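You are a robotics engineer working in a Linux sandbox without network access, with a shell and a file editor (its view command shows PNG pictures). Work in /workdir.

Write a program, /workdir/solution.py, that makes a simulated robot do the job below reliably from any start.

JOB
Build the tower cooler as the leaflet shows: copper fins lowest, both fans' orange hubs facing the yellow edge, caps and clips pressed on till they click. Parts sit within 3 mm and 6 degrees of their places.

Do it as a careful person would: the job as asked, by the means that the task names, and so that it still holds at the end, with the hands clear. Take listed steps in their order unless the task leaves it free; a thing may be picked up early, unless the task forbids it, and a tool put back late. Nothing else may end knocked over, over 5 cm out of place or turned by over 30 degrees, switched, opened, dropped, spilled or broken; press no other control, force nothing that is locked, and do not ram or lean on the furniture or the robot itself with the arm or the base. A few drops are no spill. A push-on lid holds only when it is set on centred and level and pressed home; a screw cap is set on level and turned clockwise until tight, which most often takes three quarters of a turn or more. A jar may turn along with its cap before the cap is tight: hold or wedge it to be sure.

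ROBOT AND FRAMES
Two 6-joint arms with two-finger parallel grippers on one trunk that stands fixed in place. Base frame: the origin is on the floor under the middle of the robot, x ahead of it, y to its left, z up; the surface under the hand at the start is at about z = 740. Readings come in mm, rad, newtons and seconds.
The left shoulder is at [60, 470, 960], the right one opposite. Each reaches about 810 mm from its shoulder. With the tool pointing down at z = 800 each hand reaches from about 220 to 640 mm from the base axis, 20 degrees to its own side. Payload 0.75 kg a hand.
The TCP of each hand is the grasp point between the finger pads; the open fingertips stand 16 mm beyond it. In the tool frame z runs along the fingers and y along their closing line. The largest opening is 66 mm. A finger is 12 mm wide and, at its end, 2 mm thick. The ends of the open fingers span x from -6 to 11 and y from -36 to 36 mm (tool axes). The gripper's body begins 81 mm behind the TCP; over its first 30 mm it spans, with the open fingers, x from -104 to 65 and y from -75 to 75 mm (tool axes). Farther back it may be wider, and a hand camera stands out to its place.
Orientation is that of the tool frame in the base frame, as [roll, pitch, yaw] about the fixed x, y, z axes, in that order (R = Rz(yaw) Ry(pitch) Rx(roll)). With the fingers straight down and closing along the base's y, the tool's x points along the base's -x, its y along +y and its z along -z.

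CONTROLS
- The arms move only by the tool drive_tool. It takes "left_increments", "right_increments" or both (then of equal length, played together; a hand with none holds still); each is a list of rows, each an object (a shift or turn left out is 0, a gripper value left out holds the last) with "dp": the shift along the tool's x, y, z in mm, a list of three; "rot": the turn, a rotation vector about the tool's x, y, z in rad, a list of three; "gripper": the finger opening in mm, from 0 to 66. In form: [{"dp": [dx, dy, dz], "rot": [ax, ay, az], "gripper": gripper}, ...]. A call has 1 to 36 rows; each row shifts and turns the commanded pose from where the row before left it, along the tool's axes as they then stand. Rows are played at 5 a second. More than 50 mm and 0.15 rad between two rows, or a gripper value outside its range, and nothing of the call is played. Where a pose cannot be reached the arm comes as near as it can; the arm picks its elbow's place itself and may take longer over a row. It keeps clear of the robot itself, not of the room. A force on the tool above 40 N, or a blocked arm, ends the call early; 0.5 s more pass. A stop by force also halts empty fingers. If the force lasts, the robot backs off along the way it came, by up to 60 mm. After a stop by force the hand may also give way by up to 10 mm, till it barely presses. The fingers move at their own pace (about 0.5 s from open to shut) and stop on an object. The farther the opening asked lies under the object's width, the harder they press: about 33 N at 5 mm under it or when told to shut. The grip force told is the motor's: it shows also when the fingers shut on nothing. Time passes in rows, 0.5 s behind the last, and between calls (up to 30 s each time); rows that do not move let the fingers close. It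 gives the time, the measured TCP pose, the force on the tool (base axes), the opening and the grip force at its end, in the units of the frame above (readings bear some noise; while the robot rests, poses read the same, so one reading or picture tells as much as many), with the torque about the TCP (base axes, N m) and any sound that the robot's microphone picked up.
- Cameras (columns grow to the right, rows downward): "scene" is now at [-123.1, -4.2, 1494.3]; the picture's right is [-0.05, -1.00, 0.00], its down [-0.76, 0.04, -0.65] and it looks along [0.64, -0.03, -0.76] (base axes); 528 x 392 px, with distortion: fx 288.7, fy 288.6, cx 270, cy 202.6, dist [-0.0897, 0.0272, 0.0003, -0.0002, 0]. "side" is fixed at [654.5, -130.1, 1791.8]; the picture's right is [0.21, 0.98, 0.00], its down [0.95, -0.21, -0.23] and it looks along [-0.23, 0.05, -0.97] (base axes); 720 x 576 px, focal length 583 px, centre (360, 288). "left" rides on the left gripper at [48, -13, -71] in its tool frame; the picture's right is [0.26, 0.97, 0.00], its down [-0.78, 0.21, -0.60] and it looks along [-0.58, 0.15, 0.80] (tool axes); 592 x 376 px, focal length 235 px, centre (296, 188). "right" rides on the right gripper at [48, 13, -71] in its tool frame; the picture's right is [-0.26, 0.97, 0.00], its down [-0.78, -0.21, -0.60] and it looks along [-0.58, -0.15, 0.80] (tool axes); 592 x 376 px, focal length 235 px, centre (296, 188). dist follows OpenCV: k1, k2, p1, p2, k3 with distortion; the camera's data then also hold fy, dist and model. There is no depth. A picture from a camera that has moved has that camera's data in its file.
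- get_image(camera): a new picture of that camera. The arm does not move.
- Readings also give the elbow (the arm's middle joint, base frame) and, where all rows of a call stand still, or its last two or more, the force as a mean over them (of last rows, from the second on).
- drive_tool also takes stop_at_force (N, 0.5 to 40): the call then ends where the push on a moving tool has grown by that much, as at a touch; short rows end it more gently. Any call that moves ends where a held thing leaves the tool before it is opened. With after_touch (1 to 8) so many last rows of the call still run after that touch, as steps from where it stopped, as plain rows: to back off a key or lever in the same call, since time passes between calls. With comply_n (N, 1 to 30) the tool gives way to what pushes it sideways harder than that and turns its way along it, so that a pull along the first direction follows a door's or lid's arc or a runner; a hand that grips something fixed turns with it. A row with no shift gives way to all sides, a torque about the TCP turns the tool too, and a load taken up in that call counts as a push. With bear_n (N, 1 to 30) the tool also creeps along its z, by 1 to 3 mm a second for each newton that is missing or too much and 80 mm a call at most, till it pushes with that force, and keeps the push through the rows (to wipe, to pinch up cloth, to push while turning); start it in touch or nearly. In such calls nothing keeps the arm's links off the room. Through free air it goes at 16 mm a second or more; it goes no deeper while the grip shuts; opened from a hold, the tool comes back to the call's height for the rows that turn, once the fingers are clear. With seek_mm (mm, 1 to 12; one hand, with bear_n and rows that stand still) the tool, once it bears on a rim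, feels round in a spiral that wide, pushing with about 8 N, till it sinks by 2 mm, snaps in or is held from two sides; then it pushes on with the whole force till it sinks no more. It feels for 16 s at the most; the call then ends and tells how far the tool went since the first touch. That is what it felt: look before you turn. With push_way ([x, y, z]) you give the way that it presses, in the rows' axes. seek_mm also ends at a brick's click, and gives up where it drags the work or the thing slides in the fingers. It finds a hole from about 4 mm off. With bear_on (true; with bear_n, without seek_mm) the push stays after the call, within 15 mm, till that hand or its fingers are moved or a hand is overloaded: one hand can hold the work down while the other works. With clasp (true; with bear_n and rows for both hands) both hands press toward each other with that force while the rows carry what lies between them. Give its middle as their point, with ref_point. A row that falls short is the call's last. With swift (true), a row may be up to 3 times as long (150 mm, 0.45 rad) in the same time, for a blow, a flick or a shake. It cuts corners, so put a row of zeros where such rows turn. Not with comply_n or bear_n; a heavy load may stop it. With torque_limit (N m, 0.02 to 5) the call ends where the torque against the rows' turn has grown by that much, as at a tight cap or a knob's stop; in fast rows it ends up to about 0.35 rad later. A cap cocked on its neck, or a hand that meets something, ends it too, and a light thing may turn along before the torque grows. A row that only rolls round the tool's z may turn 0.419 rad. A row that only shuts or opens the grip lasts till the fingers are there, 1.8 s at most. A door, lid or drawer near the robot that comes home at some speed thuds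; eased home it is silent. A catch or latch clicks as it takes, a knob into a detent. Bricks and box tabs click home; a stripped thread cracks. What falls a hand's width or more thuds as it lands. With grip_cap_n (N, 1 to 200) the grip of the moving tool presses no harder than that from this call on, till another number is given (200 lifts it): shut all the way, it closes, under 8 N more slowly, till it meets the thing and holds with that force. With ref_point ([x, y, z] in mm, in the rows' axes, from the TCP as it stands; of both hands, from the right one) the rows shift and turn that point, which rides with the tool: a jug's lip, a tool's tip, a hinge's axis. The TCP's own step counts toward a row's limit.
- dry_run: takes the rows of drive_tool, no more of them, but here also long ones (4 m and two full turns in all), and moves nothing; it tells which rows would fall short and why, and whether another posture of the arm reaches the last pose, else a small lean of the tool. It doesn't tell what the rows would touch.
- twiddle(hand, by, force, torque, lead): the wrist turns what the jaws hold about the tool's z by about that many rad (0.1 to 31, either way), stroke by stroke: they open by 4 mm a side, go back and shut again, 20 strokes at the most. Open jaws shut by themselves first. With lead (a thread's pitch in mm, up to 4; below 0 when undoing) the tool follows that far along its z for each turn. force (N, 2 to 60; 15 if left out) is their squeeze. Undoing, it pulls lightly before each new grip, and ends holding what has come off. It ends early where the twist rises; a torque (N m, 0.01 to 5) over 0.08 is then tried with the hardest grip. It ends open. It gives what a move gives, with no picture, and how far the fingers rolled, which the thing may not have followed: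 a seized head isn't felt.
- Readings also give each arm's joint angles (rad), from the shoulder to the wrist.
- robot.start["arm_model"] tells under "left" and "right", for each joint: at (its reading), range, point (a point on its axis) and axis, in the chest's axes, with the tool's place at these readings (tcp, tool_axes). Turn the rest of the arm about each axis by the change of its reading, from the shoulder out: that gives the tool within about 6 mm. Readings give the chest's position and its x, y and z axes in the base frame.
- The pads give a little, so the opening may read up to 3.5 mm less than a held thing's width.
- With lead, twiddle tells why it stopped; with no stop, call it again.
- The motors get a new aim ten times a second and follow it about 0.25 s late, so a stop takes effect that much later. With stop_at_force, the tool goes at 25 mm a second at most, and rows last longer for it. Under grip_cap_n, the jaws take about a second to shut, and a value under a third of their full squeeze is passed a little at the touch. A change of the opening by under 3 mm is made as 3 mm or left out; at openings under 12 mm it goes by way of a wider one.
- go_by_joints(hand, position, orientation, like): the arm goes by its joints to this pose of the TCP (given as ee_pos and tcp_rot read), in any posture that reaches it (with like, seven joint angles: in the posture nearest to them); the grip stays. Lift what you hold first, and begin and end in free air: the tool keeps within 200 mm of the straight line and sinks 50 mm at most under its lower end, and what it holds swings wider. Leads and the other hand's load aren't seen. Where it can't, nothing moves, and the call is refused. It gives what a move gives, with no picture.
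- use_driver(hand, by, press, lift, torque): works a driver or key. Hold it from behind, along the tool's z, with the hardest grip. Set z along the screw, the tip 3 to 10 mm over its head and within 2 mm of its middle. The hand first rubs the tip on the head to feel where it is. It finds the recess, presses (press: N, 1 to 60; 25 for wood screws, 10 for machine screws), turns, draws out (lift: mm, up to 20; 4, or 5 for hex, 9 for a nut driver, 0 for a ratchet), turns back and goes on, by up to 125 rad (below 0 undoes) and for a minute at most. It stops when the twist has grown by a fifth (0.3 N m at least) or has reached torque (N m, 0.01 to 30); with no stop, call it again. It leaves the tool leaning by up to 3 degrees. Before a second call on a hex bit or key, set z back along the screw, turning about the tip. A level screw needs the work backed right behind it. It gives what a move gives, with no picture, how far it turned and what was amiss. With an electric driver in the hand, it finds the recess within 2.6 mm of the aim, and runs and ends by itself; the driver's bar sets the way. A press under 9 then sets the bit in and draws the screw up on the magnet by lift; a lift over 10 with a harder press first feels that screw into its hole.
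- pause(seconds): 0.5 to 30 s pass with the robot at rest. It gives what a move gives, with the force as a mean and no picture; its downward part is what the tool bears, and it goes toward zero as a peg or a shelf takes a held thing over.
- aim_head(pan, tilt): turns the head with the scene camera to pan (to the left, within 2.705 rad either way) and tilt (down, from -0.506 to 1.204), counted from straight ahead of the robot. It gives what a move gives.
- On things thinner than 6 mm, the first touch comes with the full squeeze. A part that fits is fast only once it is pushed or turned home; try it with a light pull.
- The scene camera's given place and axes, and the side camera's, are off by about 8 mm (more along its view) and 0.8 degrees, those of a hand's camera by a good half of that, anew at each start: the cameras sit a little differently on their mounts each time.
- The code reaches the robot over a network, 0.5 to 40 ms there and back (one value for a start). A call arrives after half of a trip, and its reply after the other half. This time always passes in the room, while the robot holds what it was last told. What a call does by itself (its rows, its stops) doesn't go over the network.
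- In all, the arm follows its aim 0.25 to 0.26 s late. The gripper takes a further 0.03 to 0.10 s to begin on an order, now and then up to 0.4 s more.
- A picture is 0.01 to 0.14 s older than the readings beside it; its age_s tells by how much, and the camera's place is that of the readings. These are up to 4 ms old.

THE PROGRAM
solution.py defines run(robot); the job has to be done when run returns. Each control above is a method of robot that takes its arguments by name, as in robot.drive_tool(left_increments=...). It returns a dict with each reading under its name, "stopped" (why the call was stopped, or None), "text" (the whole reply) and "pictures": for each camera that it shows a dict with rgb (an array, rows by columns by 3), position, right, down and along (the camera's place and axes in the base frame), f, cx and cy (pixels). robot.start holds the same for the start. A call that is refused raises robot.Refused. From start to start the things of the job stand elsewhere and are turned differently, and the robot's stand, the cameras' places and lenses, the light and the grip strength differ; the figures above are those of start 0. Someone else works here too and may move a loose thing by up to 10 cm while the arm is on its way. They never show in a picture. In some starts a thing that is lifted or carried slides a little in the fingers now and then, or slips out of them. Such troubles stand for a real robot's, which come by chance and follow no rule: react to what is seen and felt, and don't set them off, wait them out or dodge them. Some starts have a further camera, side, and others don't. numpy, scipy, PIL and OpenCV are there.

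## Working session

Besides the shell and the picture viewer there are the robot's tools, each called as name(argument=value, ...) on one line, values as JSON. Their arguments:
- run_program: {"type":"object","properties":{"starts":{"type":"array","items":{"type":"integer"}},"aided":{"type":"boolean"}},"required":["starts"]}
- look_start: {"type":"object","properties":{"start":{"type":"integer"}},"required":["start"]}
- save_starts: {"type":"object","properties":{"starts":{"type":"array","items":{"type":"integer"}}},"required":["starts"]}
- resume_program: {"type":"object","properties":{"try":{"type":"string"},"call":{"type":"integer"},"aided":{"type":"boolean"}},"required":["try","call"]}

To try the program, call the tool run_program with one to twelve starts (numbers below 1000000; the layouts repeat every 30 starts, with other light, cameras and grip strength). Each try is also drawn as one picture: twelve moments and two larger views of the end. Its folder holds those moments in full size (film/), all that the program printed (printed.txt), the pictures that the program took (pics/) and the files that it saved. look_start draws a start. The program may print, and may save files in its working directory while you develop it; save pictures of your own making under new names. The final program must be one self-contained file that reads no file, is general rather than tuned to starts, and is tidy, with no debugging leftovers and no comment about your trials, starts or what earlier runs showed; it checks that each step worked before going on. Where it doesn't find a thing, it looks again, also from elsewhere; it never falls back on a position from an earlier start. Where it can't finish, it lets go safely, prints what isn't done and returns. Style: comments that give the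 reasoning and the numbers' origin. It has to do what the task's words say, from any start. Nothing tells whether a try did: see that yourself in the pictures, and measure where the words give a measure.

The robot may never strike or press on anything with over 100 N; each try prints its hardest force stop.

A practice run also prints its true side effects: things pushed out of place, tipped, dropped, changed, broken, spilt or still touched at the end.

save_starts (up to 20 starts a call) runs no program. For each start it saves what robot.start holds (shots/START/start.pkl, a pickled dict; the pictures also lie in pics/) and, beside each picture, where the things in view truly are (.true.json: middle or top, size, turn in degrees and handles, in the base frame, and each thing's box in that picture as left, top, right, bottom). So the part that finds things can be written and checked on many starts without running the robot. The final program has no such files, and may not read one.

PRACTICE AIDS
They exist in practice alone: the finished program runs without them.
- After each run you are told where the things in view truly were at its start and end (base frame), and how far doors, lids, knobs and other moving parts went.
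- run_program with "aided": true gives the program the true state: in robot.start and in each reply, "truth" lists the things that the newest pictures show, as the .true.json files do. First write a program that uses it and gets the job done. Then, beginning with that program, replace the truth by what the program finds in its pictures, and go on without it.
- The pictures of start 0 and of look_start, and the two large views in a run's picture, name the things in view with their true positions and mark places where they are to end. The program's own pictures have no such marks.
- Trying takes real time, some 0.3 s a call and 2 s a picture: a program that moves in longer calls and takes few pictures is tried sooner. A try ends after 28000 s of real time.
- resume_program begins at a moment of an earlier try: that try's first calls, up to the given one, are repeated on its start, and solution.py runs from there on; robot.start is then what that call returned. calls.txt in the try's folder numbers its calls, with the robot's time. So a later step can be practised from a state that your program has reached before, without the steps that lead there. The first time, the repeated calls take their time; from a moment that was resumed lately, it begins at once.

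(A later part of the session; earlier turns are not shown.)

run_program(starts=[336,337,338,339,340,341,342,343,344,345,346,347])

```text
start 336: the program ran to its end; ended at 1021 s after 709 calls; force stops 0; side effects: none; picture: runs/085_start336/film.png
truly, at the start (base frame, mm): cooler core middle [439.0, 14.0, 796.0], turned 80.0 degrees; fan cradle middle [419.0, -142.0, 751.0], turned -96.0 degrees; copper fin pack middle [545.0, 190.0, 759.0], turned -73.0 degrees; copper fin pack middle [585.0, 315.0, 759.0], turned -73.0 degrees; aluminium fin pack middle [441.0, 271.0, 759.0], turned -73.0 degrees; aluminium fin pack middle [616.0, 212.0, 759.0], turned -73.0 degrees; aluminium fin pack middle [473.0, 168.0, 759.0], turned -73.0 degrees; aluminium fin pack middle [513.0, 293.0, 759.0], turned -73.0 degrees; top cover middle [594.0, 48.0, 744.0], turned -30.0 degrees; cooler fan middle [554.0, -203.0, 780.0], turned -101.0 degrees; cooler fan middle [650.0, -189.0, 780.0], turned 124.0 degrees; pipe cap middle [302.0, -39.0, 746.0], turned -46.0 degrees; pipe cap middle [634.0, -103.0, 746.0], turned 31.0 degrees; pipe cap middle [341.0, 51.0, 746.0], turned -31.0 degrees; pipe cap middle [697.0, -268.0, 746.0], turned 132.0 degrees; fan clip middle [349.0, -356.0, 746.0], turned 70.0 degrees
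truly, at the end (base frame, mm): cooler core middle [345.0, 8.0, 796.0], turned 81.0 degrees; fan cradle middle [345.0, 8.0, 779.0], turned -99.0 degrees; copper fin pack middle [345.0, 8.0, 788.0], turned -99.0 degrees; copper fin pack middle [344.0, 8.0, 797.0], turned -99.0 degrees; aluminium fin pack middle [345.0, 8.0, 814.0], turned -99.0 degrees; aluminium fin pack middle [345.0, 8.0, 830.0], turned -99.0 degrees; aluminium fin pack middle [344.0, 8.0, 805.0], turned -99.0 degrees; aluminium fin pack middle [345.0, 8.0, 822.0], turned -99.0 degrees; top cover middle [344.0, 9.0, 839.0], turned -99.0 degrees; cooler fan middle [379.0, 2.0, 817.0], turned 81.0 degrees; cooler fan middle [310.0, 14.0, 817.0], turned 81.0 degrees; pipe cap middle [354.0, -11.0, 850.0], turned -83.0 degrees; pipe cap middle [336.0, 27.0, 850.0], turned 102.0 degrees; pipe cap middle [359.0, 23.0, 850.0], turned -100.0 degrees; pipe cap middle [330.0, -7.0, 850.0], turned -179.0 degrees; fan clip middle [350.0, 42.0, 856.0], turned -99.0 degrees
Once more, as something lies where the cap was to go.
Once more, as the fan had to be turned.
Once more, as the fingers met something beside the fan.
Once more, as the fan is not where it was.
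The cooler is built.

start 337: the program ran to its end; ended at 1111 s after 766 calls; force stops 0; side effects: none; picture: runs/085_start337/film.png
truly, at the start (base frame, mm): cooler core middle [494.0, -109.0, 796.0], turned -91.0 degrees; fan cradle middle [314.0, 47.0, 751.0], turned 180.0 degrees; copper fin pack middle [527.0, 93.0, 759.0], turned -76.0 degrees; copper fin pack middle [574.0, 216.0, 759.0], turned -76.0 degrees; aluminium fin pack middle [428.0, 180.0, 759.0], turned -76.0 degrees; aluminium fin pack middle [600.0, 111.0, 759.0], turned -76.0 degrees; aluminium fin pack middle [455.0, 75.0, 759.0], turned -76.0 degrees; aluminium fin pack middle [501.0, 198.0, 759.0], turned -76.0 degrees; top cover middle [657.0, -223.0, 744.0], turned 43.0 degrees; cooler fan middle [732.0, -374.0, 780.0], turned 166.0 degrees; cooler fan middle [645.0, -412.0, 780.0], turned -85.0 degrees; pipe cap middle [373.0, -137.0, 746.0], turned 79.0 degrees; pipe cap middle [490.0, -201.0, 746.0], turned -6.0 degrees; pipe cap middle [581.0, -322.0, 746.0], turned -14.0 degrees; pipe cap middle [422.0, -297.0, 754.0], turned -78.0 degrees; fan clip middle [648.0, -95.0, 746.0], turned -152.0 degrees
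truly, at the end (base frame, mm): cooler core middle [335.0, -5.0, 796.0], turned -96.0 degrees; fan cradle middle [335.0, -5.0, 779.0], turned -96.0 degrees; copper fin pack middle [335.0, -5.0, 797.0], turned -97.0 degrees; copper fin pack middle [335.0, -5.0, 788.0], turned -96.0 degrees; aluminium fin pack middle [335.0, -5.0, 814.0], turned -97.0 degrees; aluminium fin pack middle [335.0, -5.0, 830.0], turned -96.0 degrees; aluminium fin pack middle [335.0, -5.0, 805.0], turned -96.0 degrees; aluminium fin pack middle [335.0, -5.0, 822.0], turned -96.0 degrees; top cover middle [335.0, -4.0, 839.0], turned 83.0 degrees; cooler fan middle [370.0, -8.0, 817.0], turned -96.0 degrees; cooler fan middle [300.0, -1.0, 817.0], turned -96.0 degrees; pipe cap middle [349.0, 11.0, 850.0], turned 38.0 degrees; pipe cap middle [321.0, -20.0, 850.0], turned 17.0 degrees; pipe cap middle [325.0, 13.0, 850.0], turned 25.0 degrees; pipe cap middle [345.0, -23.0, 850.0], turned -55.0 degrees; fan clip middle [331.0, -39.0, 856.0], turned 84.0 degrees
Once more, as the right arm stopped in row 7 (right hand): the held thing left the tool.
The cooler is built.

start 338: the program ran to its end; ended at 1063 s after 723 calls; force stops 0; side effects: none; picture: runs/085_start338/film.png
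truly, at the start (base frame, mm): cooler core middle [499.0, -94.0, 796.0], turned -165.0 degrees; fan cradle middle [407.0, -229.0, 751.0], turned -94.0 degrees; copper fin pack middle [448.0, 112.0, 759.0], turned -68.0 degrees; copper fin pack middle [478.0, 240.0, 759.0], turned -68.0 degrees; aluminium fin pack middle [339.0, 184.0, 759.0], turned -68.0 degrees; aluminium fin pack middle [518.0, 140.0, 759.0], turned -68.0 degrees; aluminium fin pack middle [379.0, 84.0, 759.0], turned -68.0 degrees; aluminium fin pack middle [408.0, 212.0, 759.0], turned -68.0 degrees; top cover middle [261.0, -344.0, 744.0], turned -7.0 degrees; cooler fan middle [522.0, -231.0, 780.0], turned 152.0 degrees; cooler fan middle [531.0, -347.0, 780.0], turned -67.0 degrees; pipe cap middle [453.0, -480.0, 746.0], turned -171.0 degrees; pipe cap middle [645.0, -362.0, 746.0], turned 119.0 degrees; pipe cap middle [360.0, -74.0, 746.0], turned -41.0 degrees; pipe cap middle [570.0, -415.0, 746.0], turned 88.0 degrees; fan clip middle [381.0, -302.0, 750.0], turned 90.0 degrees
truly, at the end (base frame, mm): cooler core middle [312.0, -43.0, 796.0], turned -177.0 degrees; fan cradle middle [312.0, -43.0, 779.0], turned -177.0 degrees; copper fin pack middle [312.0, -43.0, 788.0], turned 3.0 degrees; copper fin pack middle [312.0, -43.0, 797.0], turned 3.0 degrees; aluminium fin pack middle [312.0, -43.0, 814.0], turned 3.0 degrees; aluminium fin pack middle [312.0, -43.0, 830.0], turned 3.0 degrees; aluminium fin pack middle [312.0, -43.0, 805.0], turned 3.0 degrees; aluminium fin pack middle [312.0, -43.0, 822.0], turned 3.0 degrees; top cover middle [312.0, -42.0, 839.0], turned 3.0 degrees; cooler fan middle [310.0, -8.0, 817.0], turned -177.0 degrees; cooler fan middle [313.0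, -78.0, 817.0], turned -178.0 degrees; pipe cap middle [329.0, -30.0, 850.0], turned -107.0 degrees; pipe cap middle [296.0, -56.0, 850.0], turned 168.0 degrees; pipe cap middle [295.0, -32.0, 850.0], turned 7.0 degrees; pipe cap middle [330.0, -54.0, 850.0], turned 167.0 degrees; fan clip middle [278.0, -44.0, 856.0], turned -177.0 degrees
The cooler is built.

start 339: the program ran to its end; ended at 1042 s after 721 calls; force stops 0; side effects: none; picture: runs/085_start339/film.png
truly, at the start (base frame, mm): cooler core middle [500.0, -85.0, 796.0], turned -90.0 degrees; fan cradle middle [491.0, -239.0, 751.0], turned -80.0 degrees; copper fin pack middle [511.0, 110.0, 759.0], turned -88.0 degrees; copper fin pack middle [582.0, 221.0, 759.0], turned -88.0 degrees; aluminium fin pack middle [433.0, 216.0, 759.0], turned -88.0 degrees; aluminium fin pack middle [586.0, 113.0, 759.0], turned -88.0 degrees; aluminium fin pack middle [436.0, 108.0, 759.0], turned -88.0 degrees; aluminium fin pack middle [508.0, 218.0, 759.0], turned -88.0 degrees; top cover middle [624.0, -63.0, 744.0], turned 154.0 degrees; cooler fan middle [312.0, -463.0, 780.0], turned -164.0 degrees; cooler fan middle [650.0, -480.0, 780.0], turned 24.0 degrees; pipe cap middle [374.0, -245.0, 746.0], turned -12.0 degrees; pipe cap middle [629.0, -202.0, 746.0], turned -164.0 degrees; pipe cap middle [460.0, 12.0, 746.0], turned 133.0 degrees; pipe cap middle [300.0, -240.0, 746.0], turned -120.0 degrees; fan clip middle [536.0, -363.0, 746.0], turned -176.0 degrees
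truly, at the end (base frame, mm): cooler core middle [333.0, -1.0, 796.0], turned -87.0 degrees; fan cradle middle [334.0, 0.0, 779.0], turned -87.0 degrees; copper fin pack middle [333.0, -1.0, 788.0], turned -87.0 degrees; copper fin pack middle [333.0, -1.0, 797.0], turned -87.0 degrees; aluminium fin pack middle [334.0, -1.0, 814.0], turned -87.0 degrees; aluminium fin pack middle [333.0, -1.0, 830.0], turned -87.0 degrees; aluminium fin pack middle [334.0, -1.0, 805.0], turned -87.0 degrees; aluminium fin pack middle [334.0, -1.0, 822.0], turned -87.0 degrees; top cover middle [334.0, 0.0, 839.0], turned -87.0 degrees; cooler fan middle [298.0, -2.0, 817.0], turned -87.0 degrees; cooler fan middle [369.0, 2.0, 817.0], turned -87.0 degrees; pipe cap middle [344.0, 17.0, 850.0], turned 24.0 degrees; pipe cap middle [346.0, -17.0, 850.0], turned -130.0 degrees; pipe cap middle [322.0, -19.0, 850.0], turned 155.0 degrees; pipe cap middle [320.0, 15.0, 850.0], turned -100.0 degrees; fan clip middle [332.0, 33.0, 856.0], turned -87.0 degrees
The cooler is built.

start 340: the program ran to its end; ended at 1288 s after 874 calls; force stops 0; side effects: none; picture: runs/085_start340/film.png
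truly, at the start (base frame, mm): cooler core middle [519.0, -58.0, 796.0], turned -88.0 degrees; fan cradle middle [353.0, -227.0, 751.0], turned 174.0 degrees; copper fin pack middle [487.0, 116.0, 759.0], turned -80.0 degrees; copper fin pack middle [542.0, 236.0, 759.0], turned -80.0 degrees; aluminium fin pack middle [394.0, 209.0, 759.0], turned -80.0 degrees; aluminium fin pack middle [561.0, 130.0, 759.0], turned -80.0 degrees; aluminium fin pack middle [413.0, 103.0, 759.0], turned -80.0 degrees; aluminium fin pack middle [468.0, 222.0, 759.0], turned -80.0 degrees; top cover middle [395.0, -105.0, 744.0], turned 91.0 degrees; cooler fan middle [435.0, -242.0, 780.0], turned -96.0 degrees; cooler fan middle [631.0, -291.0, 780.0], turned -156.0 degrees; pipe cap middle [616.0, -184.0, 746.0], turned 84.0 degrees; pipe cap middle [320.0, -467.0, 746.0], turned -133.0 degrees; pipe cap middle [667.0, -451.0, 746.0], turned -18.0 degrees; pipe cap middle [659.0, -204.0, 746.0], turned 167.0 degrees; fan clip middle [314.0, -104.0, 746.0], turned 29.0 degrees
truly, at the end (base frame, mm): cooler core middle [324.0, -17.0, 796.0], turned -92.0 degrees; fan cradle middle [324.0, -18.0, 779.0], turned -92.0 degrees; copper fin pack middle [324.0, -18.0, 788.0], turned -92.0 degrees; copper fin pack middle [324.0, -17.0, 797.0], turned -92.0 degrees; aluminium fin pack middle [324.0, -18.0, 814.0], turned -92.0 degrees; aluminium fin pack middle [324.0, -17.0, 830.0], turned -92.0 degrees; aluminium fin pack middle [324.0, -18.0, 805.0], turned -92.0 degrees; aluminium fin pack middle [324.0, -17.0, 822.0], turned -92.0 degrees; top cover middle [324.0, -17.0, 839.0], turned 88.0 degrees; cooler fan middle [288.0, -17.0, 817.0], turned -92.0 degrees; cooler fan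 middle [359.0, -19.0, 817.0], turned -92.0 degrees; pipe cap middle [336.0, -1.0, 850.0], turned 109.0 degrees; pipe cap middle [313.0, 0.0, 850.0], turned -79.0 degrees; pipe cap middle [311.0, -34.0, 850.0], turned 40.0 degrees; pipe cap middle [335.0, -35.0, 850.0], turned -153.0 degrees; fan clip middle [325.0, 17.0, 856.0], turned -93.0 degrees
Once more, as the core is not where it was.
The cooler is built.

start 341: the program ran to its end; ended at 970 s after 686 calls; force stops 0; side effects: none; picture: runs/085_start341/film.png
truly, at the start (base frame, mm): cooler core middle [449.0, 31.0, 796.0], turned -95.0 degrees; fan cradle middle [457.0, -115.0, 751.0], turned -111.0 degrees; copper fin pack middle [421.0, 203.0, 759.0], turned -109.0 degrees; copper fin pack middle [527.0, 280.0, 759.0], turned -109.0 degrees; aluminium fin pack middle [385.0, 329.0, 759.0], turned -109.0 degrees; aluminium fin pack middle [492.0, 178.0, 759.0], turned -109.0 degrees; aluminium fin pack middle [350.0, 227.0, 759.0], turned -109.0 degrees; aluminium fin pack middle [456.0, 305.0, 759.0], turned -109.0 degrees; top cover middle [597.0, -113.0, 744.0], turned -105.0 degrees; cooler fan middle [687.0, -329.0, 780.0], turned -150.0 degrees; cooler fan middle [629.0, 36.0, 780.0], turned -68.0 degrees; pipe cap middle [578.0, -5.0, 746.0], turned -7.0 degrees; pipe cap middle [601.0, -109.0, 754.0], turned -85.0 degrees; pipe cap middle [374.0, -227.0, 746.0], turned 174.0 degrees; pipe cap middle [296.0, -101.0, 746.0], turned -150.0 degrees; fan clip middle [382.0, -374.0, 746.0], turned 88.0 degrees
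truly, at the end (base frame, mm): cooler core middle [337.0, 7.0, 796.0], turned -91.0 degrees; fan cradle middle [337.0, 7.0, 779.0], turned -91.0 degrees; copper fin pack middle [337.0, 7.0, 788.0], turned -91.0 degrees; copper fin pack middle [337.0, 7.0, 797.0], turned -91.0 degrees; aluminium fin pack middle [337.0, 7.0, 822.0], turned -91.0 degrees; aluminium fin pack middle [337.0, 7.0, 814.0], turned -91.0 degrees; aluminium fin pack middle [337.0, 7.0, 805.0], turned -91.0 degrees; aluminium fin pack middle [337.0, 7.0, 830.0], turned -91.0 degrees; top cover middle [337.0, 8.0, 839.0], turned -91.0 degrees; cooler fan middle [302.0, 8.0, 817.0], turned -91.0 degrees; cooler fan middle [372.0, 6.0, 817.0], turned -91.0 degrees; pipe cap middle [349.0, -10.0, 850.0], turned -3.0 degrees; pipe cap middle [325.0, 25.0, 850.0], turned -52.0 degrees; pipe cap middle [325.0, -9.0, 850.0], turned -151.0 degrees; pipe cap middle [349.0, 24.0, 850.0], turned -146.0 degrees; fan clip middle [337.0, -27.0, 856.0], turned -91.0 degrees
Once more, as the left arm stopped in row 13 (left hand): the held thing left the tool.
The cooler is built.

start 342: the program ran to its end; ended at 1050 s after 740 calls; force stops 0; side effects: none; picture: runs/085_start342/film.png
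truly, at the start (base frame, mm): cooler core middle [512.0, 31.0, 796.0], turned -87.0 degrees; fan cradle middle [435.0, -129.0, 751.0], turned -152.0 degrees; copper fin pack middle [430.0, 188.0, 759.0], turned -102.0 degrees; copper fin pack middle [525.0, 279.0, 759.0], turned -102.0 degrees; aluminium fin pack middle [378.0, 309.0, 759.0], turned -102.0 degrees; aluminium fin pack middle [503.0, 173.0, 759.0], turned -102.0 degrees; aluminium fin pack middle [356.0, 203.0, 759.0], turned -102.0 degrees; aluminium fin pack middle [452.0, 294.0, 759.0], turned -102.0 degrees; top cover middle [593.0, -112.0, 744.0], turned 144.0 degrees; cooler fan middle [671.0, -270.0, 780.0], turned -99.0 degrees; cooler fan middle [612.0, -255.0, 780.0], turned -109.0 degrees; pipe cap middle [345.0, -85.0, 746.0], turned -128.0 degrees; pipe cap middle [310.0, -164.0, 746.0], turned 82.0 degrees; pipe cap middle [719.0, -320.0, 746.0], turned 22.0 degrees; pipe cap middle [338.0, -214.0, 746.0], turned 100.0 degrees; fan clip middle [628.0, -166.0, 746.0], turned 109.0 degrees
truly, at the end (base frame, mm): cooler core middle [346.0, 10.0, 796.0], turned -90.0 degrees; fan cradle middle [345.0, 9.0, 779.0], turned -90.0 degrees; copper fin pack middle [346.0, 9.0, 788.0], turned -90.0 degrees; copper fin pack middle [346.0, 9.0, 797.0], turned -90.0 degrees; aluminium fin pack middle [346.0, 9.0, 822.0], turned -90.0 degrees; aluminium fin pack middle [346.0, 9.0, 814.0], turned -90.0 degrees; aluminium fin pack middle [346.0, 9.0, 805.0], turned -90.0 degrees; aluminium fin pack middle [346.0, 9.0, 830.0], turned -90.0 degrees; top cover middle [346.0, 10.0, 839.0], turned -91.0 degrees; cooler fan middle [381.0, 9.0, 817.0], turned -90.0 degrees; cooler fan middle [310.0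, 10.0, 817.0], turned -90.0 degrees; pipe cap middle [358.0, 27.0, 850.0], turned -108.0 degrees; pipe cap middle [334.0, -7.0, 850.0], turned 97.0 degrees; pipe cap middle [358.0, -7.0, 850.0], turned -51.0 degrees; pipe cap middle [334.0, 27.0, 850.0], turned 115.0 degrees; fan clip middle [346.0, -24.0, 856.0], turned -90.0 degrees
Once more, as something lies where the fan was to go.
The cooler is built.

start 343: the program ran to its end; ended at 1217 s after 774 calls; force stops 0; side effects: none; picture: runs/085_start343/film.png
truly, at the start (base frame, mm): cooler core middle [434.0, 51.0, 796.0], turned -81.0 degrees; fan cradle middle [575.0, 3.0, 751.0], turned 1.0 degrees; copper fin pack middle [382.0, 219.0, 759.0], turned -91.0 degrees; copper fin pack middle [458.0, 326.0, 759.0], turned -91.0 degrees; aluminium fin pack middle [308.0, 328.0, 759.0], turned -91.0 degrees; aluminium fin pack middle [457.0, 218.0, 759.0], turned -91.0 degrees; aluminium fin pack middle [307.0, 220.0, 759.0], turned -91.0 degrees; aluminium fin pack middle [383.0, 327.0, 759.0], turned -91.0 degrees; top cover middle [278.0, 108.0, 744.0], turned -169.0 degrees; cooler fan middle [461.0, -95.0, 780.0], turned 57.0 degrees; cooler fan middle [584.0, -325.0, 780.0], turned 76.0 degrees; pipe cap middle [254.0, -264.0, 746.0], turned -22.0 degrees; pipe cap middle [286.0, -262.0, 746.0], turned -131.0 degrees; pipe cap middle [326.0, 51.0, 746.0], turned -102.0 degrees; pipe cap middle [352.0, -295.0, 754.0], turned -93.0 degrees; fan clip middle [335.0, -104.0, 746.0], turned 154.0 degrees
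truly, at the end (base frame, mm): cooler core middle [331.0, 8.0, 796.0], turned -85.0 degrees; fan cradle middle [331.0, 8.0, 779.0], turned -85.0 degrees; copper fin pack middle [330.0, 8.0, 788.0], turned -85.0 degrees; copper fin pack middle [330.0, 8.0, 797.0], turned -85.0 degrees; aluminium fin pack middle [330.0, 8.0, 822.0], turned -85.0 degrees; aluminium fin pack middle [330.0, 8.0, 814.0], turned -85.0 degrees; aluminium fin pack middle [330.0, 8.0, 805.0], turned -85.0 degrees; aluminium fin pack middle [330.0, 8.0, 830.0], turned -85.0 degrees; top cover middle [330.0, 8.0, 839.0], turned 95.0 degrees; cooler fan middle [365.0, 11.0, 817.0], turned -85.0 degrees; cooler fan middle [296.0, 5.0, 817.0], turned -85.0 degrees; pipe cap middle [320.0, -10.0, 850.0], turned -2.0 degrees; pipe cap middle [341.0, 26.0, 850.0], turned -111.0 degrees; pipe cap middle [344.0, -7.0, 850.0], turned -144.0 degrees; pipe cap middle [317.0, 24.0, 850.0], turned -57.0 degrees; fan clip middle [332.0, -12.0, 862.0], turned -106.0 degrees
Once more, as the right arm cannot reach a pose.
Once more, as the fan had to be turned.
Once more, as the clip seems to lie where it cannot be taken.
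Once more, as the fingers met something beside the clip.
Once more, as the clip is not where it was.
Stopped, as the clip's place on the tower is out of reach.
Not put on: clip.

start 344: the program ran to its end; ended at 1192 s after 815 calls; force stops 0; side effects: none; picture: runs/085_start344/film.png
truly, at the start (base frame, mm): cooler core middle [479.0, -60.0, 796.0], turned -89.0 degrees; fan cradle middle [370.0, -244.0, 751.0], turned 29.0 degrees; copper fin pack middle [402.0, 97.0, 759.0], turned -101.0 degrees; copper fin pack middle [497.0, 188.0, 759.0], turned -101.0 degrees; aluminium fin pack middle [350.0, 218.0, 759.0], turned -101.0 degrees; aluminium fin pack middle [475.0, 83.0, 759.0], turned -101.0 degrees; aluminium fin pack middle [328.0, 112.0, 759.0], turned -101.0 degrees; aluminium fin pack middle [423.0, 203.0, 759.0], turned -101.0 degrees; top cover middle [313.0, -35.0, 744.0], turned 124.0 degrees; cooler fan middle [587.0, -104.0, 780.0], turned -104.0 degrees; cooler fan middle [522.0, -262.0, 780.0], turned -16.0 degrees; pipe cap middle [672.0, -418.0, 746.0], turned 54.0 degrees; pipe cap middle [545.0, -212.0, 746.0], turned -113.0 degrees; pipe cap middle [652.0, -472.0, 746.0], turned -84.0 degrees; pipe cap middle [587.0, -366.0, 746.0], turned 35.0 degrees; fan clip middle [365.0, -394.0, 752.0], turned 169.0 degrees
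truly, at the end (base frame, mm): cooler core middle [377.0, -28.0, 796.0], turned -92.0 degrees; fan cradle middle [377.0, -28.0, 779.0], turned 88.0 degrees; copper fin pack middle [377.0, -28.0, 788.0], turned -92.0 degrees; copper fin pack middle [377.0, -28.0, 797.0], turned -92.0 degrees; aluminium fin pack middle [377.0, -28.0, 830.0], turned -92.0 degrees; aluminium fin pack middle [377.0, -28.0, 814.0], turned -92.0 degrees; aluminium fin pack middle [377.0, -28.0, 805.0], turned -92.0 degrees; aluminium fin pack middle [377.0, -28.0, 822.0], turned -92.0 degrees; top cover middle [377.0, -28.0, 839.0], turned 88.0 degrees; cooler fan middle [412.0, -30.0, 817.0], turned 89.0 degrees; cooler fan middle [342.0, -27.0, 817.0], turned -91.0 degrees; pipe cap middle [389.0, -45.0, 850.0], turned 113.0 degrees; pipe cap middle [365.0, -45.0, 850.0], turned -112.0 degrees; pipe cap middle [390.0, -11.0, 850.0], turned -24.0 degrees; pipe cap middle [366.0, -11.0, 850.0], turned 79.0 degrees; fan clip middle [376.0, -62.0, 856.0], turned -91.0 degrees
Once more, as the left arm stopped in row 13 (left hand): the held thing left the tool.
Once more, as the right arm stopped in row 7 (right hand): the held thing left the tool.
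The cooler is built.

start 345: the program ran to its end; ended at 1096 s after 761 calls; force stops 0; side effects: none; picture: runs/085_start345/film.png
truly, at the start (base frame, mm): cooler core middle [422.0, 77.0, 796.0], turned 71.0 degrees; fan cradle middle [309.0, -63.0, 751.0], turned -89.0 degrees; copper fin pack middle [482.0, 262.0, 759.0], turned -73.0 degrees; copper fin pack middle [522.0, 387.0, 759.0], turned -73.0 degrees; aluminium fin pack middle [379.0, 343.0, 759.0], turned -73.0 degrees; aluminium fin pack middle [554.0, 284.0, 759.0], turned -73.0 degrees; aluminium fin pack middle [411.0, 239.0, 759.0], turned -73.0 degrees; aluminium fin pack middle [450.0, 365.0, 759.0], turned -73.0 degrees; top cover middle [508.0, -119.0, 744.0], turned -117.0 degrees; cooler fan middle [558.0, 35.0, 780.0], turned 64.0 degrees; cooler fan middle [517.0, -265.0, 780.0], turned -150.0 degrees; pipe cap middle [385.0, -342.0, 746.0], turned 142.0 degrees; pipe cap middle [258.0, -168.0, 746.0], turned -22.0 degrees; pipe cap middle [398.0, -88.0, 746.0], turned 91.0 degrees; fan clip middle [676.0, -190.0, 746.0], turned -157.0 degrees; fan clip middle [505.0, -117.0, 754.0], turned -86.0 degrees
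truly, at the end (base frame, mm): cooler core middle [343.0, 7.0, 796.0], turned 66.0 degrees; fan cradle middle [343.0, 7.0, 779.0], turned -115.0 degrees; copper fin pack middle [343.0, 7.0, 788.0], turned -115.0 degrees; copper fin pack middle [343.0, 7.0, 797.0], turned -115.0 degrees; aluminium fin pack middle [343.0, 7.0, 814.0], turned -115.0 degrees; aluminium fin pack middle [343.0, 7.0, 822.0], turned -115.0 degrees; aluminium fin pack middle [343.0, 7.0, 805.0], turned -115.0 degrees; aluminium fin pack middle [343.0, 7.0, 830.0], turned -114.0 degrees; top cover middle [343.0, 7.0, 839.0], turned -114.0 degrees; cooler fan middle [375.0, -7.0, 817.0], turned 65.0 degrees; cooler fan middle [311.0, 22.0, 817.0], turned 65.0 degrees; pipe cap middle [325.0, -4.0, 850.0], turned 101.0 degrees; pipe cap middle [361.0, 17.0, 850.0], turned -169.0 degrees; pipe cap middle [347.0, -13.0, 850.0], turned -16.0 degrees; pipe cap middle [339.0, 27.0, 850.0], turned 80.0 degrees; fan clip middle [357.0, 38.0, 856.0], turned 65.0 degrees
The cooler is built.

start 346: the program ran to its end; ended at 864 s after 616 calls; force stops 0; side effects: none; picture: runs/085_start346/film.png
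truly, at the start (base frame, mm): cooler core middle [365.0, -26.0, 796.0], turned 139.0 degrees; fan cradle middle [328.0, -188.0, 751.0], turned 11.0 degrees; copper fin pack middle [464.0, 169.0, 759.0], turned -81.0 degrees; copper fin pack middle [520.0, 287.0, 759.0], turned -81.0 degrees; aluminium fin pack middle [372.0, 263.0, 759.0], turned -81.0 degrees; aluminium fin pack middle [538.0, 181.0, 759.0], turned -81.0 degrees; aluminium fin pack middle [390.0, 156.0, 759.0], turned -81.0 degrees; aluminium fin pack middle [446.0, 275.0, 759.0], turned -81.0 degrees; top cover middle [454.0, -160.0, 744.0], turned -178.0 degrees; cooler fan middle [552.0, -276.0, 780.0], turned -43.0 degrees; cooler fan middle [536.0, 56.0, 780.0], turned -23.0 degrees; pipe cap middle [608.0, -162.0, 746.0], turned -162.0 degrees; pipe cap middle [535.0, -387.0, 746.0], turned 173.0 degrees; pipe cap middle [559.0, -192.0, 746.0], turned -54.0 degrees; pipe cap middle [319.0, -342.0, 754.0], turned 65.0 degrees; fan clip middle [395.0, -340.0, 754.0], turned -79.0 degrees
truly, at the end (base frame, mm): cooler core middle [316.0, -6.0, 796.0], turned 135.0 degrees; fan cradle middle [316.0, -7.0, 779.0], turned 135.0 degrees; copper fin pack middle [316.0, -7.0, 788.0], turned -45.0 degrees; copper fin pack middle [316.0, -7.0, 797.0], turned -45.0 degrees; aluminium fin pack middle [316.0, -6.0, 814.0], turned -45.0 degrees; aluminium fin pack middle [315.0, -6.0, 822.0], turned -45.0 degrees; aluminium fin pack middle [316.0, -7.0, 805.0], turned -45.0 degrees; aluminium fin pack middle [316.0, -7.0, 830.0], turned -45.0 degrees; top cover middle [315.0, -6.0, 839.0], turned -45.0 degrees; cooler fan middle [340.0, 18.0, 817.0], turned 135.0 degrees; cooler fan middle [291.0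, -32.0, 817.0], turned 135.0 degrees; pipe cap middle [295.0, -2.0, 850.0], turned -132.0 degrees; pipe cap middle [312.0, 14.0, 850.0], turned -139.0 degrees; pipe cap middle [319.0, -27.0, 850.0], turned -21.0 degrees; pipe cap middle [336.0, -10.0, 850.0], turned 96.0 degrees; fan clip middle [340.0, -30.0, 856.0], turned -45.0 degrees
Once more, as the left arm stopped in row 7 (left hand): the held thing left the tool.
The cooler is built.

start 347: the program ran to its end; ended at 1079 s after 753 calls; force stops 0; side effects: none; picture: runs/085_start347/film.png
truly, at the start (base frame, mm): cooler core middle [500.0, 65.0, 796.0], turned -90.0 degrees; fan cradle middle [448.0, -84.0, 751.0], turned -92.0 degrees; copper fin pack middle [543.0, 245.0, 759.0], turned -97.0 degrees; copper fin pack middle [630.0, 343.0, 759.0], turned -97.0 degrees; aluminium fin pack middle [481.0, 361.0, 759.0], turned -97.0 degrees; aluminium fin pack middle [617.0, 236.0, 759.0], turned -97.0 degrees; aluminium fin pack middle [468.0, 254.0, 759.0], turned -97.0 degrees; aluminium fin pack middle [556.0, 352.0, 759.0], turned -97.0 degrees; top cover middle [614.0, 71.0, 744.0], turned 171.0 degrees; cooler fan middle [447.0, -345.0, 780.0], turned -31.0 degrees; cooler fan middle [370.0, 30.0, 780.0], turned -103.0 degrees; pipe cap middle [555.0, -298.0, 746.0], turned 167.0 degrees; pipe cap middle [599.0, -116.0, 746.0], turned -50.0 degrees; pipe cap middle [399.0, 127.0, 746.0], turned 179.0 degrees; pipe cap middle [617.0, -295.0, 746.0], turned -27.0 degrees; fan clip middle [338.0, -283.0, 749.0], turned 153.0 degrees
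truly, at the end (base frame, mm): cooler core middle [351.0, -12.0, 796.0], turned -101.0 degrees; fan cradle middle [351.0, -12.0, 779.0], turned -101.0 degrees; copper fin pack middle [352.0, -12.0, 788.0], turned -101.0 degrees; copper fin pack middle [351.0, -12.0, 797.0], turned -101.0 degrees; aluminium fin pack middle [351.0, -12.0, 814.0], turned -101.0 degrees; aluminium fin pack middle [351.0, -12.0, 830.0], turned -101.0 degrees; aluminium fin pack middle [351.0, -12.0, 805.0], turned -101.0 degrees; aluminium fin pack middle [351.0, -12.0, 822.0], turned -101.0 degrees; top cover middle [351.0, -12.0, 839.0], turned 79.0 degrees; cooler fan middle [386.0, -18.0, 817.0], turned -101.0 degrees; cooler fan middle [316.0, -5.0, 817.0], turned -101.0 degrees; pipe cap middle [336.0, -27.0, 850.0], turned -153.0 degrees; pipe cap middle [360.0, -31.0, 850.0], turned -23.0 degrees; pipe cap middle [343.0, 7.0, 850.0], turned 172.0 degrees; pipe cap middle [366.0, 2.0, 850.0], turned 12.0 degrees; fan clip middle [358.0, 21.0, 856.0], turned -101.0 degrees
Once more, as the left arm stopped in row 8 (left hand): the held thing left the tool.
Once more, as the left arm stopped in row 7 (left hand): the held thing left the tool.
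The cooler is built.
```

View /workdir/runs/085_start343/film.png

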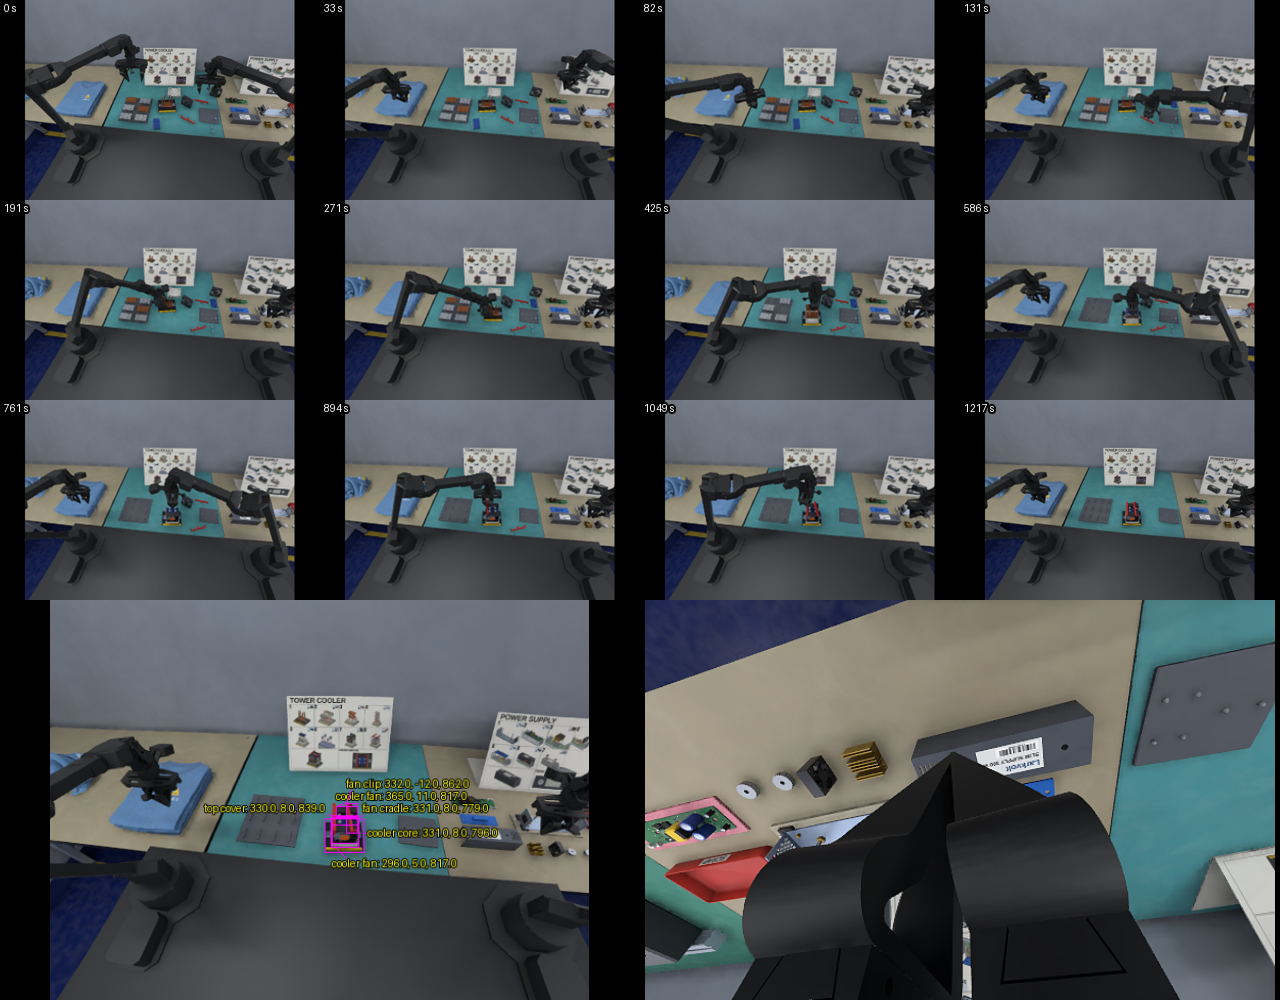

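```bash
cd /workdir && ls runs/085_start343 | head -20; ls runs/085_start343/pics | tail -5; tail -130 runs/085_start343/calls.txt | cut -c1-170
```

```text
calls.txt
film
film.png
pics
printed.txt
solution.py
825_left.png
828_right.json
828_right.png
830_right.json
830_right.png
645 944.5 s drive_tool
646 945.2 s drive_tool
647 945.9 s drive_tool
648 947.5 s drive_tool
649 949.0 s drive_tool
650 950.9 s drive_tool
651 956.5 s drive_tool
652 956.5 s get_image
653 962.3 s drive_tool
654 962.3 s get_image
655 963.7 s drive_tool
656 964.5 s drive_tool
657 965.2 s drive_tool
658 965.9 s drive_tool
659 966.7 s drive_tool
660 967.4 s drive_tool
661 968.1 s drive_tool
662 969.7 s drive_tool
663 973.0 s drive_tool
664 976.3 s drive_tool
665 979.7 s drive_tool
666 980.6 s drive_tool
667 981.5 s drive_tool
668 982.5 s drive_tool
669 983.4 s drive_tool
670 984.3 s drive_tool
671 985.9 s drive_tool
672 986.7 s drive_tool
673 986.7 s get_image
674 991.6 s drive_tool
675 995.5 s drive_tool
676 995.5 s get_image
677 998.1 s drive_tool
678 998.1 s get_image
679 1002.6 s drive_tool
680 1007.1 s drive_tool
681 1007.1 s get_image
682 1011.9 s drive_tool
683 1015.9 s drive_tool
684 1015.9 s get_image
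685 1022.1 s drive_tool
686 1026.0 s drive_tool
687 1026.0 s get_image
688 1028.9 s drive_tool
689 1028.9 s get_image
690 1032.7 s drive_tool
691 1032.7 s get_image
692 1037.2 s drive_tool
693 1037.2 s get_image
694 1042.5 s drive_tool
695 1042.5 s get_image
696 1048.8 s drive_tool
697 1048.8 s get_image
698 1055.4 s drive_tool
699 1055.5 s get_image
700 1059.4 s drive_tool
701 1059.4 s get_image
702 1062.3 s drive_tool
703 1062.3 s get_image
704 1066.0 s drive_tool
705 1066.1 s get_image
706 1070.6 s drive_tool
707 1070.7 s get_image
708 1075.2 s drive_tool
709 1075.2 s get_image
710 1078.4 s drive_tool
711 1078.4 s get_image
712 1081.0 s drive_tool
713 1081.0 s get_image
714 1087.2 s drive_tool
715 1087.2 s get_image
716 1090.0 s drive_tool
717 1090.0 s get_image
718 1094.7 s drive_tool
719 1099.0 s drive_tool
720 1099.0 s get_image
721 1101.0 s drive_tool
722 1101.0 s get_image
723 1105.4 s drive_tool
724 1109.6 s drive_tool
725 1109.6 s get_image
726 1112.5 s drive_tool
727 1112.5 s get_image
728 1116.3 s drive_tool
729 1116.4 s get_image
730 1120.0 s drive_tool
731 1120.0 s get_image
732 1123.1 s drive_tool
733 1123.2 s get_image
734 1127.5 s drive_tool
735 1127.5 s get_image
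736 1130.5 s drive_tool
737 1130.5 s get_image
738 1133.0 s drive_tool
739 1133.0 s get_image
740 1135.6 s drive_tool
741 1135.6 s get_image
742 1147.9 s drive_tool
743 1152.0 s drive_tool
744 1152.0 s get_image
745 1154.2 s drive_tool
746 1154.2 s get_image
747 1158.6 s drive_tool
748 1162.6 s drive_tool
749 1162.6 s get_image
750 1164.4 s drive_tool
751 1164.4 s get_image
752 1166.0 s drive_tool
753 1166.9 s drive_tool
754 1168.5 s drive_tool
755 1169.2 s drive_tool
756 1170.7 s drive_tool
757 1177.1 s drive_tool
758 1177.1 s get_image
759 1178.9 s drive_tool
760 1179.0 s get_image
761 1185.2 s drive_tool
762 1189.1 s drive_tool
763 1189.1 s get_image
764 1195.1 s drive_tool
765 1199.0 s drive_tool
766 1199.0 s get_image
767 1201.8 s drive_tool
768 1201.9 s get_image
769 1206.2 s drive_tool
770 1210.5 s drive_tool
771 1210.6 s get_image
772 1212.7 s drive_tool
773 1212.7 s get_image
774 1217.3 s drive_tool
```

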